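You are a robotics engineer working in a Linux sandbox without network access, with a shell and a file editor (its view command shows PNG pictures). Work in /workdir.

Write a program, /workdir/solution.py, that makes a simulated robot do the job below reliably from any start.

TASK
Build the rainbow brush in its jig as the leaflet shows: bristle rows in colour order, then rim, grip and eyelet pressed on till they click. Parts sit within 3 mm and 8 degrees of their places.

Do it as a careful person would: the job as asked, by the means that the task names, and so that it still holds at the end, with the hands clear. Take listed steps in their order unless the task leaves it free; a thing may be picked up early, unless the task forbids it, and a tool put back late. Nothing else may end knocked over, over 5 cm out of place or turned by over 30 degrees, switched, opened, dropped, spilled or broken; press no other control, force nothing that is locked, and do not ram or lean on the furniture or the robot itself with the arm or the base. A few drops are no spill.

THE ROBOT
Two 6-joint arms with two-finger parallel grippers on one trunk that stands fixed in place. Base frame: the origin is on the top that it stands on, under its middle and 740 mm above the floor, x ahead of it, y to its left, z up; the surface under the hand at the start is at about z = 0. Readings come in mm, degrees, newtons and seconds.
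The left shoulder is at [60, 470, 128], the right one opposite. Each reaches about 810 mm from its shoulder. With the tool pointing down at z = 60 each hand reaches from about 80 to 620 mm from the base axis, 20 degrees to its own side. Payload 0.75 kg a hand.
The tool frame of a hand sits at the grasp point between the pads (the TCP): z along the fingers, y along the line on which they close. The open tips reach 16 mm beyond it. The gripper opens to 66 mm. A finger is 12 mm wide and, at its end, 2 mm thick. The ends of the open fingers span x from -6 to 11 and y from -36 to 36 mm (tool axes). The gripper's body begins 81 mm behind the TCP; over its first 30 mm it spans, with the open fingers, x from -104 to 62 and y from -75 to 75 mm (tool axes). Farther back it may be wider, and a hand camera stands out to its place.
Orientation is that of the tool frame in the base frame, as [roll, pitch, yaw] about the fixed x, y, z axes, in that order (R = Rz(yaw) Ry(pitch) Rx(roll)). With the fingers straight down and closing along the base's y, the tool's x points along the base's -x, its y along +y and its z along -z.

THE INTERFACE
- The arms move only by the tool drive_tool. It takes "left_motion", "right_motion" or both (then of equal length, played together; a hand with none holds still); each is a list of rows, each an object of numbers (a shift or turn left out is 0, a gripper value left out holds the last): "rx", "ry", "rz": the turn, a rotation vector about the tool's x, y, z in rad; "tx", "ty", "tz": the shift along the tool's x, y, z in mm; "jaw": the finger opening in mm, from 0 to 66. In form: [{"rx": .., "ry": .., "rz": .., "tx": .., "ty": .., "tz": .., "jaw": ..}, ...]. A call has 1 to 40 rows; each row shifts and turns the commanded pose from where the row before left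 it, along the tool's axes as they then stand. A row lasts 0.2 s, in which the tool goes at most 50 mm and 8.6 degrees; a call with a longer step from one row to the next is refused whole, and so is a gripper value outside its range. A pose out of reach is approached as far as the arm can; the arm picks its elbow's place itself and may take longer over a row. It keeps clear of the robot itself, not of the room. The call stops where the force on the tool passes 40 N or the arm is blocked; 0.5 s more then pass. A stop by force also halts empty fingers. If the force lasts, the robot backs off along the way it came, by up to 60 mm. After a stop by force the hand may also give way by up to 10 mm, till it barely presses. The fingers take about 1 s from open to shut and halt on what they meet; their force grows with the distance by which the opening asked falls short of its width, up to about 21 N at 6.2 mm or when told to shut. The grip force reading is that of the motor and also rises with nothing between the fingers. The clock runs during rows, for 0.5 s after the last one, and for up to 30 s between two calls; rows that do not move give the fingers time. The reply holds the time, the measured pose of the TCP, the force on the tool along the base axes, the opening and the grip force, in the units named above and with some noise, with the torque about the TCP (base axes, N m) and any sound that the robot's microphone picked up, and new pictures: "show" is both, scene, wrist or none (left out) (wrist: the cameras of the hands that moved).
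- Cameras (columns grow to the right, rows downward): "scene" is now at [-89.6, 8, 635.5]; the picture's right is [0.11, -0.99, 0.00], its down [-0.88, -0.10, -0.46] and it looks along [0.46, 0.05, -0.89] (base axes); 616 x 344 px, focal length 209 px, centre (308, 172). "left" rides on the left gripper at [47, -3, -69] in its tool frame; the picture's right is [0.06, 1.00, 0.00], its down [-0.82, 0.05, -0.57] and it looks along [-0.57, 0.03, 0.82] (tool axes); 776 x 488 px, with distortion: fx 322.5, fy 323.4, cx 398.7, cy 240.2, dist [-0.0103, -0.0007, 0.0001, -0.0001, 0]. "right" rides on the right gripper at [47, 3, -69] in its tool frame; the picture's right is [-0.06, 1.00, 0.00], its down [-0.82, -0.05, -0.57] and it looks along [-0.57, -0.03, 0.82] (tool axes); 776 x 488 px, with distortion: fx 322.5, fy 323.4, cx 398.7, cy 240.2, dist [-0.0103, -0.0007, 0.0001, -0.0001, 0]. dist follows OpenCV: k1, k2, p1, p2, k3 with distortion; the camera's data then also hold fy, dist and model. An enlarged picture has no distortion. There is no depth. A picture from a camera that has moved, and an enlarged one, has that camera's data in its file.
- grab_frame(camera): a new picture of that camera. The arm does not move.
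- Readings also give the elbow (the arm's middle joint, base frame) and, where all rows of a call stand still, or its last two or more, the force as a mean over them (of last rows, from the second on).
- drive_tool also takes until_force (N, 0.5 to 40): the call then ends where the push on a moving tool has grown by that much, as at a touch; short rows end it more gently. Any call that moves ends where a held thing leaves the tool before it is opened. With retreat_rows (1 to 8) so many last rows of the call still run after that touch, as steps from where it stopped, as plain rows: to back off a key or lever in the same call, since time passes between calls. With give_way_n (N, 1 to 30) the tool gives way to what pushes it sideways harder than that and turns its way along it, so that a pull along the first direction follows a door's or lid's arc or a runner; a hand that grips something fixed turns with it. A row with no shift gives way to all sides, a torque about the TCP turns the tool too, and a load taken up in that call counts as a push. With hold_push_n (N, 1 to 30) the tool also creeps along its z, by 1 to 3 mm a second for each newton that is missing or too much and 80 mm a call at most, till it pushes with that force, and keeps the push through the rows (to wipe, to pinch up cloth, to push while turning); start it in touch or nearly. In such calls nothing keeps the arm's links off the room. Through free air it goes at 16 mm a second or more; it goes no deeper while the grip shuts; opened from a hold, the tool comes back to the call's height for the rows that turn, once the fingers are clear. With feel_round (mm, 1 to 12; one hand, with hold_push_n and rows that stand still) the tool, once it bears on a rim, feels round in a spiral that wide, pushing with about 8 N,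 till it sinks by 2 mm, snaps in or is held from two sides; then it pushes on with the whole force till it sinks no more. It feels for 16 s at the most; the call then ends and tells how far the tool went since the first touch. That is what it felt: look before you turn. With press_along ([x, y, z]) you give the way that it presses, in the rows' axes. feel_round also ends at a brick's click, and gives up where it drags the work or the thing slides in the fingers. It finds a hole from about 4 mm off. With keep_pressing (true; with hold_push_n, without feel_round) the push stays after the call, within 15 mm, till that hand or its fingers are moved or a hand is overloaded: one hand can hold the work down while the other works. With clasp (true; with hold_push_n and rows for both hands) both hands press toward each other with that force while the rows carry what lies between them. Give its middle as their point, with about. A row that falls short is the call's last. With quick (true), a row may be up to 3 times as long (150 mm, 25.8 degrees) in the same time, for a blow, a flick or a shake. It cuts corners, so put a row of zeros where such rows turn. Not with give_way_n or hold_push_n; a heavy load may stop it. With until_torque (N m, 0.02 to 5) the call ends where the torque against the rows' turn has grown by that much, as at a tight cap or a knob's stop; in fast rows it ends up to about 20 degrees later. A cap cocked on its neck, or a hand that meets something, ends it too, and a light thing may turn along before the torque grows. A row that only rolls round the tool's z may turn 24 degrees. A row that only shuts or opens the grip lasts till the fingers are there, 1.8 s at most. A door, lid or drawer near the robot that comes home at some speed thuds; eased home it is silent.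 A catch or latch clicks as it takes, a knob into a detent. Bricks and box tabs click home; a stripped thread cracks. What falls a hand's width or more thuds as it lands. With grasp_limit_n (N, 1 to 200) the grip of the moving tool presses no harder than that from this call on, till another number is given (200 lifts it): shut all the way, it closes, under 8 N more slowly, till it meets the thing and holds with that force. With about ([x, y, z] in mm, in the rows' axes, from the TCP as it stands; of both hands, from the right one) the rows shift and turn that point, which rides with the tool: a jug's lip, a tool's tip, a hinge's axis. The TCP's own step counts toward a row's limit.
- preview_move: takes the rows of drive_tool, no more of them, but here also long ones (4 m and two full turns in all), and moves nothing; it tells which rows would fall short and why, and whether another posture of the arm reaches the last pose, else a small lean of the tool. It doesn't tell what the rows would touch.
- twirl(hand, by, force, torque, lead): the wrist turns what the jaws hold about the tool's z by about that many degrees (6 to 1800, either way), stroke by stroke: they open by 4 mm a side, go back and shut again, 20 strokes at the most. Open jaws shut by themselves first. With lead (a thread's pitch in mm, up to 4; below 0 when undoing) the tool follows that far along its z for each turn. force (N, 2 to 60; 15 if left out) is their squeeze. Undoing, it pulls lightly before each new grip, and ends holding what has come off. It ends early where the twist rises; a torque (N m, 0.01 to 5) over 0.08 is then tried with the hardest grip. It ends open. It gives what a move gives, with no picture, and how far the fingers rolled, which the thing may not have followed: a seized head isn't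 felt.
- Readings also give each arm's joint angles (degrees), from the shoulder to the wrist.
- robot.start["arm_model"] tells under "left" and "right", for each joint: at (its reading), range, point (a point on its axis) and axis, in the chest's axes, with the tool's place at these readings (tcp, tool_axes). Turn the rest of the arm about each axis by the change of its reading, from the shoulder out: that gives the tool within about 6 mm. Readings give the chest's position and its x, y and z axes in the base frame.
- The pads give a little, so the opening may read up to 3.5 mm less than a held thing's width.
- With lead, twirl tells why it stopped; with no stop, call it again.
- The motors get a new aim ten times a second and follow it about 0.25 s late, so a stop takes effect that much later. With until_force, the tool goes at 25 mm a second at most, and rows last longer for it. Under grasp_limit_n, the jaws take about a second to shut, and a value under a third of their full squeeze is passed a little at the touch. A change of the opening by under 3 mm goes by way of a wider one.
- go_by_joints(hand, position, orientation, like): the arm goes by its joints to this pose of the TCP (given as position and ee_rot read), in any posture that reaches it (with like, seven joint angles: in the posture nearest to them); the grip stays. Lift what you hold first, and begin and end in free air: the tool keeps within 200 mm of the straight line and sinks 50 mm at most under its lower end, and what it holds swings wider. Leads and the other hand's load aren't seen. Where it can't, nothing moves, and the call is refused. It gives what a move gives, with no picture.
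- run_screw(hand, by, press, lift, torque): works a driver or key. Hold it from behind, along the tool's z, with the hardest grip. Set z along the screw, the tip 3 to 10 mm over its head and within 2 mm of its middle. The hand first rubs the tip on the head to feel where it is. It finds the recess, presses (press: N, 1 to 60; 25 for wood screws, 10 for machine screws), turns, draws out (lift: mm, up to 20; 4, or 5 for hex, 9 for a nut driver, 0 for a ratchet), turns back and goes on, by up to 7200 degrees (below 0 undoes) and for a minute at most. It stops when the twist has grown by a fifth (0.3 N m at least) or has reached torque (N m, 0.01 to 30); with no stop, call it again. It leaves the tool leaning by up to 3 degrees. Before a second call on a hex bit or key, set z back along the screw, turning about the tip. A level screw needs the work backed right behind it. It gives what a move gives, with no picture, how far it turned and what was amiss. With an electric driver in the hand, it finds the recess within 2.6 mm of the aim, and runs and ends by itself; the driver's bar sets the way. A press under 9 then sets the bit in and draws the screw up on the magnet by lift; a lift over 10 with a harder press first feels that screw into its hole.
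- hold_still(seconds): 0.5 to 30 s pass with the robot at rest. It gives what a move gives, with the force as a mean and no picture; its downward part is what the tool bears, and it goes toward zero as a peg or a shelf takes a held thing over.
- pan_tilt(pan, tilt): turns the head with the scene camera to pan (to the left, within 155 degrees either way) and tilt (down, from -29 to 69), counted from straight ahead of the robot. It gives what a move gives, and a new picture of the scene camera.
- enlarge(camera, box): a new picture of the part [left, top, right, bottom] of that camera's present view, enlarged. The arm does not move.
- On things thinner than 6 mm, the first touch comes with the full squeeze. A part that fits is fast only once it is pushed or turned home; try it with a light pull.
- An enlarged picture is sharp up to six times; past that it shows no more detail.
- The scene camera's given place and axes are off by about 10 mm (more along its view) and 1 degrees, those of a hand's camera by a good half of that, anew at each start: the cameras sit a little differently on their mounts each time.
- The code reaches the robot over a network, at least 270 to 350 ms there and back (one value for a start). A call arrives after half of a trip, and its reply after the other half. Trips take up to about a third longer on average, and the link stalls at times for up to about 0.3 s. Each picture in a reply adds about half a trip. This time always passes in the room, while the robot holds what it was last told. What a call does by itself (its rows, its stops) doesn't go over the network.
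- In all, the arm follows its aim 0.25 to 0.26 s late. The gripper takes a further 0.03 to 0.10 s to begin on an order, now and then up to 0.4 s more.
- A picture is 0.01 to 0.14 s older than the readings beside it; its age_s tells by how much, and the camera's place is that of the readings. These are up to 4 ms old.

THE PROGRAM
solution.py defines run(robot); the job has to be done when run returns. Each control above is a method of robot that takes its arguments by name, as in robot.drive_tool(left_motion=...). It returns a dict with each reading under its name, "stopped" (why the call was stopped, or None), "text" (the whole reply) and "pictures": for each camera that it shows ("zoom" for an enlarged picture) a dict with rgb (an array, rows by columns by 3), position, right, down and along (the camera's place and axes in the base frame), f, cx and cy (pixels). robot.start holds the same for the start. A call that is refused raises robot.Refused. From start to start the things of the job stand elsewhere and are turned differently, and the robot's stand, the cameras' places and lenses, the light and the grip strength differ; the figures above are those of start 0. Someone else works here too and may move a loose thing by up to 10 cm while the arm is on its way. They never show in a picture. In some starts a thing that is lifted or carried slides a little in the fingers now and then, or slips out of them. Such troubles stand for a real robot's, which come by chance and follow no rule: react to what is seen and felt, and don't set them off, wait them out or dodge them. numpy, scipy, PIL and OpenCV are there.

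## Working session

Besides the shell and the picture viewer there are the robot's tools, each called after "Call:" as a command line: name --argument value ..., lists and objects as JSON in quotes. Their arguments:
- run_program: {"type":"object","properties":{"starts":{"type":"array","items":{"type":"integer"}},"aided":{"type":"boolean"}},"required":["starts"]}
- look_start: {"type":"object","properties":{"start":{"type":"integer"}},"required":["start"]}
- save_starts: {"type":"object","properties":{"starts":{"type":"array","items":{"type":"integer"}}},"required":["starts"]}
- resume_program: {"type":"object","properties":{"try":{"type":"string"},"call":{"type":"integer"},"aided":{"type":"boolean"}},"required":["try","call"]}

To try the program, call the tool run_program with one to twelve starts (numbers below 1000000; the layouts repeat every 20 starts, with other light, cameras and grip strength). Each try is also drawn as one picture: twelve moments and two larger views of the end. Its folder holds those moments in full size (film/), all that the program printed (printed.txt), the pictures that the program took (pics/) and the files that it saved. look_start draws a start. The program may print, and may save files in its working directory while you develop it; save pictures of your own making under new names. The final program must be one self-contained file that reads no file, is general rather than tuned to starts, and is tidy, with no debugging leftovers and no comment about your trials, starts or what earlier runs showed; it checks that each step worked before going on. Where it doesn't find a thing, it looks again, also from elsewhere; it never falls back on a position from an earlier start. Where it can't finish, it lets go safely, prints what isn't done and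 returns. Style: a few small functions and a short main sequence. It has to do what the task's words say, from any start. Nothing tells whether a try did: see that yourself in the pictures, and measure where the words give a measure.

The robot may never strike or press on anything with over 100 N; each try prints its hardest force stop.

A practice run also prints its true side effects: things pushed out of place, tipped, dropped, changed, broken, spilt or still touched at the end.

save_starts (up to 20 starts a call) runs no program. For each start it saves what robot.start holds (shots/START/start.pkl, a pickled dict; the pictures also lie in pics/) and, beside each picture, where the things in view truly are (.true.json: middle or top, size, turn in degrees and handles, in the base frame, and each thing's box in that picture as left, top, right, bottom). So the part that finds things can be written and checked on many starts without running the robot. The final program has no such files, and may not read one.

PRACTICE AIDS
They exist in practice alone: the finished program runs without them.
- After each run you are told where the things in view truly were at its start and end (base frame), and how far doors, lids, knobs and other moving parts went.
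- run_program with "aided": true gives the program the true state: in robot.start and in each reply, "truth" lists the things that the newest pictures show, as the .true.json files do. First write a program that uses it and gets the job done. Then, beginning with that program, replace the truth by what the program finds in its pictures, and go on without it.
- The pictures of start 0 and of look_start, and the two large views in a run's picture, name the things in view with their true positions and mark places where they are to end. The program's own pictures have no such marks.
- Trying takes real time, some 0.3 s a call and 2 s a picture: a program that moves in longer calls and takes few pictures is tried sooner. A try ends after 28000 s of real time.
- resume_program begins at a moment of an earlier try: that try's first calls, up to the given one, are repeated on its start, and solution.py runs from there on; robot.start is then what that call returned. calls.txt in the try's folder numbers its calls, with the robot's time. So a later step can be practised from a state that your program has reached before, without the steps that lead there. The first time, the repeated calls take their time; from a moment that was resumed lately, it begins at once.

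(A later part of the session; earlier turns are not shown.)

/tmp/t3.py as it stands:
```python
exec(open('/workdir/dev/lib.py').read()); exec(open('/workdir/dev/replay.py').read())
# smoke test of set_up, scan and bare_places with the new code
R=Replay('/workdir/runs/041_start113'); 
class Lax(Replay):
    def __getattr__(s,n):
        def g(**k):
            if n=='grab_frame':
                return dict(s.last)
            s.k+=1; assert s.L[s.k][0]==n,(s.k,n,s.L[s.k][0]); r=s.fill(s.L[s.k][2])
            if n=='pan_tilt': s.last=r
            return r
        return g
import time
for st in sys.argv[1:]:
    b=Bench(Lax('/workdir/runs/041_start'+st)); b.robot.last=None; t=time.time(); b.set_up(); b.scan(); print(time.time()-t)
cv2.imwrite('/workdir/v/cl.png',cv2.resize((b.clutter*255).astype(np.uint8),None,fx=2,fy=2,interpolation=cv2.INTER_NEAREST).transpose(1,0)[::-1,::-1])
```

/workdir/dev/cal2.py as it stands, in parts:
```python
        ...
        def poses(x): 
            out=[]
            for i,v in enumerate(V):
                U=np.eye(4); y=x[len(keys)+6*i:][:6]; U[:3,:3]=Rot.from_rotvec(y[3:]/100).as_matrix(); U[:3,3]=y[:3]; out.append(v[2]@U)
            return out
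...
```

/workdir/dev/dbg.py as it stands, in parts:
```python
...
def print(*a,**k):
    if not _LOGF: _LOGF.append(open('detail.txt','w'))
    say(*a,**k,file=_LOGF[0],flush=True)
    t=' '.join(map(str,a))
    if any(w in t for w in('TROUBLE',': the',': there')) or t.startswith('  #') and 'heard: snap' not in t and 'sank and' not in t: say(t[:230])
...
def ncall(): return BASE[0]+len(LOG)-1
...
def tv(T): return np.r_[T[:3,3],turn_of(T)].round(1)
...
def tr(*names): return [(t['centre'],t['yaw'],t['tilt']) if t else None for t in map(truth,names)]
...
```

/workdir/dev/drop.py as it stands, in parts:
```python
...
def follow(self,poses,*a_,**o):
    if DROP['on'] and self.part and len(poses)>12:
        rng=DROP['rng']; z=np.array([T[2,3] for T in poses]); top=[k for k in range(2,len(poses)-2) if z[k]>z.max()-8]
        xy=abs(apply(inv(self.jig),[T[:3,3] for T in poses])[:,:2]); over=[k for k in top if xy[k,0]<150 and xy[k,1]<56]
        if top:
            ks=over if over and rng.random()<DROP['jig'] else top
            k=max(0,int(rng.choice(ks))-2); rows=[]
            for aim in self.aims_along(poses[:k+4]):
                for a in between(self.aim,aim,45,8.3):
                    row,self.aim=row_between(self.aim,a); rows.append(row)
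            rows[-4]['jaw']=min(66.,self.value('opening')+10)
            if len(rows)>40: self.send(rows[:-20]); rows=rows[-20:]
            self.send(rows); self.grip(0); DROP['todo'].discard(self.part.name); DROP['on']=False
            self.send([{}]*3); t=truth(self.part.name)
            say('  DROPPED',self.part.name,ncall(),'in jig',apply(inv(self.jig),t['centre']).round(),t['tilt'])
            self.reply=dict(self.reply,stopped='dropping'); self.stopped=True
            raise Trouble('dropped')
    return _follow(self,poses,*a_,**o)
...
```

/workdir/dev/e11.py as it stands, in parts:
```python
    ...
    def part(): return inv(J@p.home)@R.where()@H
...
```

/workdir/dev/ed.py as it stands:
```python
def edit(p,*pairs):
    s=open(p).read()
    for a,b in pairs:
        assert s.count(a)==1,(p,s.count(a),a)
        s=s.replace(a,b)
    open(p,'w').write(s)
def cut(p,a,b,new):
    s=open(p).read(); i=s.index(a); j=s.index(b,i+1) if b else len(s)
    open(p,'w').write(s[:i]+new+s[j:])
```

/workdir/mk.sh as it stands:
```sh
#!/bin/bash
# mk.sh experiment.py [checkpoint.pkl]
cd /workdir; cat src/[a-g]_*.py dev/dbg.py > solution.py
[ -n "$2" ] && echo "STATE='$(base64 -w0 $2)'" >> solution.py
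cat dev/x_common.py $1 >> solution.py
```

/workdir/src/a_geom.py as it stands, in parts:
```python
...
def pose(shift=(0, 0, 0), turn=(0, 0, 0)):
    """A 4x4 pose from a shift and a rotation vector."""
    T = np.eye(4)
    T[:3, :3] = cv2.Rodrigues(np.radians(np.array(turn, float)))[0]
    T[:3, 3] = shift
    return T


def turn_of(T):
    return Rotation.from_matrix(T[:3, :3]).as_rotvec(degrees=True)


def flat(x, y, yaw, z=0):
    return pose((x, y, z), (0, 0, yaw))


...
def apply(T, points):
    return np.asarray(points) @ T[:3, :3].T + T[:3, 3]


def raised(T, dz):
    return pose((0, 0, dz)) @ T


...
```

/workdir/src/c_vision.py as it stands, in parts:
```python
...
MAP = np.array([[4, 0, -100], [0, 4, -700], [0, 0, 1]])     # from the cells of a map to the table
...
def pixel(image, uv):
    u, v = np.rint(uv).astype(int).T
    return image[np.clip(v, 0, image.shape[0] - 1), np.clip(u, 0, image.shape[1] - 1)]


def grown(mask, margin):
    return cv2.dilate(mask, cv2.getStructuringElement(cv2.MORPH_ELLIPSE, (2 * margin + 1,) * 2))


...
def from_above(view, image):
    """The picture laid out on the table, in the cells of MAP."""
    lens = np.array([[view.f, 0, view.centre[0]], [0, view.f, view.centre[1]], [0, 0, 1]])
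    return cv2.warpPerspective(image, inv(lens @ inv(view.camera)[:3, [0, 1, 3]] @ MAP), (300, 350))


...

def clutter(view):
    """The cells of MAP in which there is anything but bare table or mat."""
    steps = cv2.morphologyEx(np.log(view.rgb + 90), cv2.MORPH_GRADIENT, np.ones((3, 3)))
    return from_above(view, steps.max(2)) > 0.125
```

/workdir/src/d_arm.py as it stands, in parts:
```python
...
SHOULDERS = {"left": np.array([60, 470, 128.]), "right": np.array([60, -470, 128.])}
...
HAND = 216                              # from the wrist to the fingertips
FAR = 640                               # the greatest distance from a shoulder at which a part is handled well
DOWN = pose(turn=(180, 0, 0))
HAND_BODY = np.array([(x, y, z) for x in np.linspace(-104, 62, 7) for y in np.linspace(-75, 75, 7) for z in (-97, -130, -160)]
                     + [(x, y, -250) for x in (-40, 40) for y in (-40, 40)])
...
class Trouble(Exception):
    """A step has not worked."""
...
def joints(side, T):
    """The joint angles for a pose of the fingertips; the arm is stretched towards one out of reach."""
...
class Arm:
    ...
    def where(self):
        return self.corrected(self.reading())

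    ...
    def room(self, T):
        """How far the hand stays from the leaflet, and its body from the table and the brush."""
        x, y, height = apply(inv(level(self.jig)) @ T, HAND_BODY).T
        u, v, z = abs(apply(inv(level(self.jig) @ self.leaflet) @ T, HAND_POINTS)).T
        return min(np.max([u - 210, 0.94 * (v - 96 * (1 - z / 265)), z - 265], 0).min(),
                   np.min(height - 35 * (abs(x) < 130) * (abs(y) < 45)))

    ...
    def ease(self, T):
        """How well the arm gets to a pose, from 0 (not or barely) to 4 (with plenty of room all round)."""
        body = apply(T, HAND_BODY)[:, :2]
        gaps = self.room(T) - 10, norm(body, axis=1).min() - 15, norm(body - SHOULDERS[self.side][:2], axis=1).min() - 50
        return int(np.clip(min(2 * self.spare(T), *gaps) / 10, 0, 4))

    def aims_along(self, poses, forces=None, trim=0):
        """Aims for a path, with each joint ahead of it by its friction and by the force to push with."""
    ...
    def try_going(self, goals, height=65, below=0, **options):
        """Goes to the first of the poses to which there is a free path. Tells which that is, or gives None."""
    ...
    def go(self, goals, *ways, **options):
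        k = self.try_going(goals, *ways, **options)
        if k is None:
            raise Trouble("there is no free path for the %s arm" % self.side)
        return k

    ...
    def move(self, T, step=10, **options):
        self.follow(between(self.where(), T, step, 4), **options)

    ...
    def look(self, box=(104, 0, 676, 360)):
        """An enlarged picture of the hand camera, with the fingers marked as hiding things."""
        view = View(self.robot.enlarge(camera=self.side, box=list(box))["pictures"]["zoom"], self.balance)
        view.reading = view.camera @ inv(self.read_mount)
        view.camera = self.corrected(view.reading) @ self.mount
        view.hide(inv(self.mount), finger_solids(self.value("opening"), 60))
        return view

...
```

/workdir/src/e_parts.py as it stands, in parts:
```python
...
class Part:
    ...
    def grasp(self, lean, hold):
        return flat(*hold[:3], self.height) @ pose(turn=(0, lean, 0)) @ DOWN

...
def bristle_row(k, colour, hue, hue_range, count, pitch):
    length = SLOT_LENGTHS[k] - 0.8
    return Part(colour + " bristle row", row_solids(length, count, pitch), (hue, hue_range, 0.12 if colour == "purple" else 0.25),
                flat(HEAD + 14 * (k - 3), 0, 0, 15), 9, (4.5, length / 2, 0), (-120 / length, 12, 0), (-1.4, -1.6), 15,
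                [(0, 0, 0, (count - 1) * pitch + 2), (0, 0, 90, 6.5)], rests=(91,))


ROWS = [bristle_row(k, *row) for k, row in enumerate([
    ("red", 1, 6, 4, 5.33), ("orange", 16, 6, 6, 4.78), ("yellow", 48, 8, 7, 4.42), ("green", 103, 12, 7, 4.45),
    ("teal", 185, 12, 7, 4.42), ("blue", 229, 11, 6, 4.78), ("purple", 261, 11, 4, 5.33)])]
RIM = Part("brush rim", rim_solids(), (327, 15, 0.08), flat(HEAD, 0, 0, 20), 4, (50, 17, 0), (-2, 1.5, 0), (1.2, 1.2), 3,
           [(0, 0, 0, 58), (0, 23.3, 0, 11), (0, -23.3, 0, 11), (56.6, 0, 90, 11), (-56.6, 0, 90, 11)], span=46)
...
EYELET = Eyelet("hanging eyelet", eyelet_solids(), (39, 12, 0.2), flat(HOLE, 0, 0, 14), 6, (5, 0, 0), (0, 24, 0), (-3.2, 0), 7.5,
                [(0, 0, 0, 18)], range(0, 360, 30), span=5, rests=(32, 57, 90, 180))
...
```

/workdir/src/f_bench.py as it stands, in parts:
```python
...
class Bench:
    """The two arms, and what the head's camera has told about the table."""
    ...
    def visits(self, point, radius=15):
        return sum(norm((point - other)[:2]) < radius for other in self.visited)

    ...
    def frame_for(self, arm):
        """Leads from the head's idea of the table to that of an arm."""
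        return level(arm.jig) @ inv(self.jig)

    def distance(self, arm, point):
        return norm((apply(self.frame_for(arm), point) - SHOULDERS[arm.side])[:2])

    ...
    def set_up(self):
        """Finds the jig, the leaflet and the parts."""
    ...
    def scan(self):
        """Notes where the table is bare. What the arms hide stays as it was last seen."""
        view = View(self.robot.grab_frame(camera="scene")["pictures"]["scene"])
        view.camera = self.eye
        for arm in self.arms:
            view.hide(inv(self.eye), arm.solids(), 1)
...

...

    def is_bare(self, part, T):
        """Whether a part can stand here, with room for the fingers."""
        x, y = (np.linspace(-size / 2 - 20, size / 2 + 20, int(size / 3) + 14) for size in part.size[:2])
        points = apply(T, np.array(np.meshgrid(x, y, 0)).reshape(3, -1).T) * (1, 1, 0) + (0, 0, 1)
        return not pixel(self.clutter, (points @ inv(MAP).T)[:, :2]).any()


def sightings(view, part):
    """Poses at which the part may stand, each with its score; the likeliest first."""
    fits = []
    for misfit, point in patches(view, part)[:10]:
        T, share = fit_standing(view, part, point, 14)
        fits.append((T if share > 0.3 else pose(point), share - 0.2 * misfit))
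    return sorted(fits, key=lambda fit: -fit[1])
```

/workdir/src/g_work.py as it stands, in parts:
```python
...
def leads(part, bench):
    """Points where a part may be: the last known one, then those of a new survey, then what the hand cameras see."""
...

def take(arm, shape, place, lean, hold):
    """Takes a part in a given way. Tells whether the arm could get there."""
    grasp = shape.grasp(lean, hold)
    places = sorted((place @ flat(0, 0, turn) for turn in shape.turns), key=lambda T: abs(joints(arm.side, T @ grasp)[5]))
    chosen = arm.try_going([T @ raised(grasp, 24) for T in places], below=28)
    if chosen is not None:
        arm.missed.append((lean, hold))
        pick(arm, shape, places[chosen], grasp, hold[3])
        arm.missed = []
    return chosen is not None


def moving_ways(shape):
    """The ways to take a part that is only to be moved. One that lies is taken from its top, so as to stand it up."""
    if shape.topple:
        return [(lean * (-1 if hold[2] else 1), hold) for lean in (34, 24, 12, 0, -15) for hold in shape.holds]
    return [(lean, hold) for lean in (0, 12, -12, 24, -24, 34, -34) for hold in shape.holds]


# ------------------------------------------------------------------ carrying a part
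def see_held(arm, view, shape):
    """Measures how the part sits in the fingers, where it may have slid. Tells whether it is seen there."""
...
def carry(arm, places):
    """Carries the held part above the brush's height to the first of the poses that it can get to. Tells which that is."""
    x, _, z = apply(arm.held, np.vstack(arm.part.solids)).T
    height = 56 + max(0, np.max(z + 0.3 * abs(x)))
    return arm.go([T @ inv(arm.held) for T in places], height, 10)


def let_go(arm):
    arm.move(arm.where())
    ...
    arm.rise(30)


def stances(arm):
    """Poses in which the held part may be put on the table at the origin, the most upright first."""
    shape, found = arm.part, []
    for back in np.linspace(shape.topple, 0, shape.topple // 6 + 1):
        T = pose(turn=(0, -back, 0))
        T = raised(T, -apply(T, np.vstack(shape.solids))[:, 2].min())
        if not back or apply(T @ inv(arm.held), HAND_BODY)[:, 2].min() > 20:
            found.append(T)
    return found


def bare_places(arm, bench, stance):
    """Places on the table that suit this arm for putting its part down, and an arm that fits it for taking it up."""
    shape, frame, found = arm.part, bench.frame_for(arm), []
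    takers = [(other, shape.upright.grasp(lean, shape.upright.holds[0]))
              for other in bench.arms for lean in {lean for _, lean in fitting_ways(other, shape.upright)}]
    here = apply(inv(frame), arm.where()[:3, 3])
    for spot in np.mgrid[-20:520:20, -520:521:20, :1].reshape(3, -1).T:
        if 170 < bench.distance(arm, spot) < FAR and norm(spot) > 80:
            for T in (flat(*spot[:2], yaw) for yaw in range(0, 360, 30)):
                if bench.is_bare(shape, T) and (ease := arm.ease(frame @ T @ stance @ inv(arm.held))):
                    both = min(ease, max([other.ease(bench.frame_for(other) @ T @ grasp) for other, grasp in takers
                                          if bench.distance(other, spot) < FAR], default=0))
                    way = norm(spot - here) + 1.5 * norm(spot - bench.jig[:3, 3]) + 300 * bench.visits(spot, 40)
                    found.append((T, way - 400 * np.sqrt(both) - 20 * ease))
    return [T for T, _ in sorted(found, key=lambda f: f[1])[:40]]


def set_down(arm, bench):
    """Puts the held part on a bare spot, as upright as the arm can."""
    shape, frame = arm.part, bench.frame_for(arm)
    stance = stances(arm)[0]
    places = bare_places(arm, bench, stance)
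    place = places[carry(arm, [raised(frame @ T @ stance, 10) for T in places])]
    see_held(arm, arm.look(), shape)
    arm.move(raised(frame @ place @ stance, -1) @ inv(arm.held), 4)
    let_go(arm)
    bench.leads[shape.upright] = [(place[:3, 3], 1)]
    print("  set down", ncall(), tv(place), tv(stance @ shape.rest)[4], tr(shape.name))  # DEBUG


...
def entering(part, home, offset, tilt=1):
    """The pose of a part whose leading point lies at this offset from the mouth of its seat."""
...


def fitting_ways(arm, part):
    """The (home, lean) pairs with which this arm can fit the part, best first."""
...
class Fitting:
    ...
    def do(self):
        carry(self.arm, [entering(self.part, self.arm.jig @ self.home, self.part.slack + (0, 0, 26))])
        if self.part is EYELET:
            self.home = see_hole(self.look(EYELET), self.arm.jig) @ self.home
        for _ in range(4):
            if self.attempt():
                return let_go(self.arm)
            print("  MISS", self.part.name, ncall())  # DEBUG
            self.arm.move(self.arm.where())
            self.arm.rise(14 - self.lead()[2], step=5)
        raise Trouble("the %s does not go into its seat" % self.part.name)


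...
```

```bash
cd /workdir && cat > /tmp/ed2.py <<'E'
exec(open('dev/ed.py').read())
edit('src/e_parts.py',('rests=(91,)','rests=(94,)'))
edit('src/d_arm.py',('np.min(height - 35 * (abs(x) < 130) * (abs(y) < 45)))','np.min(height + 5 - 40 * (abs(x) < 130) * (abs(y) < 45)))'))
cut('src/c_vision.py','def clutter(view)',None,'''def clutter(view):
    """The cells of MAP in or near which there is anything but bare table or mat."""
    steps = cv2.morphologyEx(np.log(view.rgb + 90), cv2.MORPH_GRADIENT, np.ones((3, 3)))
    return grown((from_above(view, steps.max(2)) > 0.125).astype(np.uint8), 3)
''')
cut('src/f_bench.py','    def is_bare','def sightings','''    def is_bare(self, points):
        """Whether the table is bare under those of the points that are low enough to meet a part."""
        low = points[points[:, 2] < 36]
        return not pixel(self.clutter, (low[:, :2] - MAP[:2, 2]) / MAP[0, 0]).any()

    def ease(self, arm, T):
        """How well an arm gets to a pose that is given as the head sees the table."""
        fit = self.distance(arm, T[:3, 3]) < FAR and self.is_bare(apply(T, HAND_BODY))
        return arm.ease(self.frame_for(arm) @ T) if fit else 0


''')
g='src/g_work.py'
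cut(g,'def moving_ways','# ----','''def moving_ways(shape):
    """The ways to take a part that is only to be moved. One that lies is best taken from its top, so as to stand it up."""
    righting = [(lean, shape.holds[0]) for lean in (-38, -33) if shape.topple]
    return righting + [(lean, hold) for lean in (0, 12, -12, 24, -24, 34, -34) for hold in shape.holds]


''')
cut(g,'def stances','# ----','''def stances(arm):
    """Poses in which the held part may be put down at the origin, with the shape that it then rests in; upright first."""
    shape = arm.part
    turns = [((0, rest.topple + short - shape.topple, 0), rest) for rest in [shape.upright] + shape.upright.lying
             for short in (0, 5, 10) if rest.topple + short <= shape.topple]
    for turn, rest in turns + [(turn_of(DOWN @ arm.held), shape)]:
        T = pose((0, 0, -apply(pose(turn=turn), np.vstack(shape.solids))[:, 2].min()), turn)
        if apply(T @ inv(arm.held), HAND_BODY)[:, 2].min() > 15:
            yield T, rest


def bare_places(arm, bench, stance, rest):
    """Places on the table that suit this arm for putting its part down, and an arm for taking it further."""
    takers = [(other, rest.grasp(lean, rest.holds[0])) for other in bench.arms
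              for lean in {lean for lean, _ in moving_ways(rest)[:1]} if rest.topple]
    takers = takers or [(other, rest.grasp(lean, rest.holds[0])) for other in bench.arms
                        for lean in {lean for _, lean in fitting_ways(other, rest)}]
    x, y = (np.linspace(-size / 2 - 8, size / 2 + 8, int(size / 15) + 3) for size in arm.part.size[:2])
    footprint, hand = np.array(np.meshgrid(x, y, 0)).reshape(3, -1).T, stance @ inv(arm.held)
    here, found = apply(inv(bench.frame_for(arm)), arm.where()[:3, 3]), []
    for spot in np.mgrid[-20:520:20, -520:521:20, :1].reshape(3, -1).T:
        if 170 < bench.distance(arm, spot) < FAR and norm(spot) > 80 and bench.is_bare(spot[None]):
            way = norm(spot - here) + 1.5 * norm(spot - bench.jig[:3, 3]) + 300 * bench.visits(spot, 40)
            for T in (flat(*spot[:2], yaw) for yaw in range(0, 360, 30)):
                if bench.is_bare(apply(T, footprint)) and (ease := bench.ease(arm, T @ hand)):
                    both = min(ease, max([bench.ease(other, T @ grasp) for other, grasp in takers], default=0))
                    found.append((T, way - 400 * np.sqrt(both) - 600 * (both > 0) - 20 * ease))
    return [T for T, _ in sorted(found, key=lambda f: f[1])[:30]]


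def set_down(arm, bench):
    """Puts the held part on a bare spot, upright if the arm can."""
    shape, frame = arm.part, bench.frame_for(arm)
    for stance, rest in stances(arm):
        places = bare_places(arm, bench, stance, rest)
        chosen = carry(arm, [raised(frame @ T @ stance, 10) for T in places])
        if chosen is not None:
            see_held(arm, arm.look(), shape)
            arm.move(raised(frame @ places[chosen] @ stance, -1) @ inv(arm.held), 4)
            let_go(arm)
            bench.leads[shape.upright] = [(places[chosen][:3, 3], 1)]
            print("  set down", ncall(), tv(places[chosen]), tv(stance @ shape.rest)[4], tr(shape.name))  # DEBUG
            return
    raise Trouble("there is no place to put the %s down" % shape.name)


''')
edit(g,
('''that it can get to. Tells which that is."""
    x, _''','''that it can get to, and tells which."""
    x, _'''),
('return arm.go([T @ inv(arm.held) for T in places], height, 10)','return arm.try_going([T @ inv(arm.held) for T in places], height, 10)'),
('''        carry(self.arm, [entering(self.part, self.arm.jig @ self.home, self.part.slack + (0, 0, 26))])
''','''        if carry(self.arm, [entering(self.part, self.arm.jig @ self.home, self.part.slack + (0, 0, 26))]) is None:
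            raise Trouble("there is no free path to the seat of the " + self.part.name)
'''),
('def take(arm, shape, place, lean, hold):','def take(arm, bench, shape, place, lean, hold):'),
('''    places = sorted((place @ flat(0, 0, turn) for turn in shape.turns), key=lambda T: abs(joints(arm.side, T @ grasp)[5]))
''','''    places = sorted((place @ flat(0, 0, turn) for turn in shape.turns), key=lambda T: abs(joints(arm.side, T @ grasp)[5]))
    places = [T for T in places if bench.is_bare(apply(inv(bench.frame_for(arm)) @ T @ grasp, HAND_BODY))]
'''),
('take(arm, shape, place, lean, hold):\n                        return','take(arm, bench, shape, place, lean, hold):\n                        return'))
E
python3 /tmp/ed2.py; cat > /tmp/t4.py <<'E'
exec(open('/tmp/t3.py').read().split('import time')[0])
import time
for st in sys.argv[1:]:
    b=Bench(Lax('/workdir/runs/041_start'+st)); b.robot.last=None; b.set_up(); b.scan()
    for arm in b.arms:
        for shape,lean,hold in ((ROWS[3].lying[0],-38,0),(ROWS[3].lying[0],-33,0),(ROWS[3].lying[0],0,0),(ROWS[3],0,0),(RIM,31,0)):
            arm.part=shape; arm.held=inv(shape.grasp(lean,shape.holds[hold])); t=time.time()
            for stance,rest in stances(arm):
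                pl=bare_places(arm,b,stance,rest)
                if pl: break
            print(st,arm.side,shape.name[:5],shape.topple,lean,'->',tv(stance@shape.rest)[4],rest.topple,len(pl),tv(pl[0])[[0,1,5]],'%.1fs'%(time.time()-t))
cv2.imwrite('/workdir/v/cl.png',cv2.resize((b.clutter*255).astype(np.uint8),None,fx=2,fy=2,interpolation=cv2.INTER_NEAREST).transpose(1,0)[::-1,::-1])
E
python3 /tmp/t4.py 103 113 | grep -v survey
```

```text
103 left green 94 -38 -> 5.0 0 30 [260.  40.   0.] 0.6s
103 left green 94 -33 -> 10.0 0 30 [260.  40.   0.] 0.6s
103 left green 94 0 -> 94.0 94 30 [ 260.   40. -150.] 1.3s
103 left green 0 0 -> 0.0 0 30 [260.  20.   0.] 1.6s
103 left brush 0 31 -> 0.0 0 30 [280. 200. 180.] 0.7s
103 right green 94 -38 -> 5.0 0 30 [240. -20. -30.] 0.8s
103 right green 94 -33 -> 10.0 0 30 [240. -20. -30.] 0.8s
103 right green 94 0 -> 94.0 94 30 [ 320. -300.  -90.] 1.1s
103 right green 0 0 -> 0.0 0 30 [260. -40.   0.] 2.6s
103 right brush 0 31 -> 0.0 0 30 [  80. -180.    0.] 1.0s
113 left green 94 -38 -> 5.0 0 30 [   0. -140.  -30.] 0.4s
113 left green 94 -33 -> 10.0 0 30 [   0. -140.  -30.] 0.4s
113 left green 94 0 -> 94.0 94 30 [100. 160. 180.] 0.8s
113 left green 0 0 -> 0.0 0 30 [ 160.  140. -120.] 0.8s
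113 left brush 0 31 -> 0.0 0 30 [140. 160.   0.] 0.4s
113 right green 94 -38 -> 5.0 0 30 [  60. -180.    0.] 0.6s
113 right green 94 -33 -> 10.0 0 30 [  60. -180.    0.] 0.6s
113 right green 94 0 -> 94.0 94 30 [  60. -160. -150.] 0.7s
113 right green 0 0 -> 0.0 0 30 [  80. -120.  120.] 1.6s
113 right brush 0 31 -> 0.0 0 30 [   0. -180.    0.] 0.7s
```

View /workdir/v/cl.png

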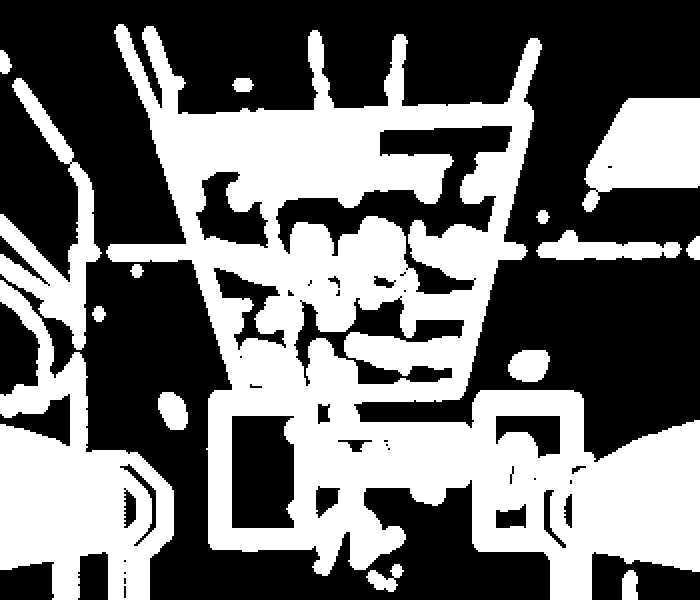

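```bash
cd /workdir && cat > /tmp/ed3.py <<'E'
exec(open('dev/ed.py').read())
edit('src/d_arm.py',('''        body = apply(T, HAND_BODY)[:, :2]
        gaps = self.room(T) - 10, norm(body, axis=1).min() - 15, norm(body - SHOULDERS[self.side][:2], axis=1).min() - 50
        return''','''        body, shoulder = apply(T, HAND_BODY)[:, :2], SHOULDERS[self.side][:2]
        from_mast = min(norm(body, axis=1).min(), norm(np.linspace(shoulder, apply(T, (0, 0, -HAND))[:2], 30), axis=1).min() - 40)
        gaps = self.room(T) - 10, from_mast - 15, norm(body - shoulder, axis=1).min() - 50
        return'''))
edit('dev/drop.py',("            for aim in self.aims_along(poses[:k+4]):","""            a=rng.choice([0,0,28,-28]) if self.part in ROWS+[EYELET] else rng.choice([0,0,8,-8])
            ps=[poses[0]]*(4 if k<4 else 0)+poses[:k+4]; ps=[T@pose(turn=(0,a*np.clip((j-len(ps)+9)/4,0,1),0)) for j,T in enumerate(ps)]
            for aim in self.aims_along(ps):"""))
E
python3 /tmp/ed3.py; sed -n '/^def main/,$p' dev/e26.py > /tmp/m.py; cat dev/drop.py /tmp/m.py > dev/e26.py; cp /tmp/m.py dev/m26.py; python3 /tmp/t4.py 113 | grep -v survey | head -5; ./mk.sh dev/e26.py
```

```text
113 left green 94 -38 -> 5.0 0 30 [   0. -140.  -30.] 0.4s
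113 left green 94 -33 -> 10.0 0 30 [   0. -140.  -30.] 0.4s
113 left green 94 0 -> 94.0 94 30 [100. 160. 180.] 0.8s
113 left green 0 0 -> 0.0 0 30 [ 160.  140. -120.] 0.9s
113 left brush 0 31 -> 0.0 0 30 [140. 160.   0.] 0.5s
```

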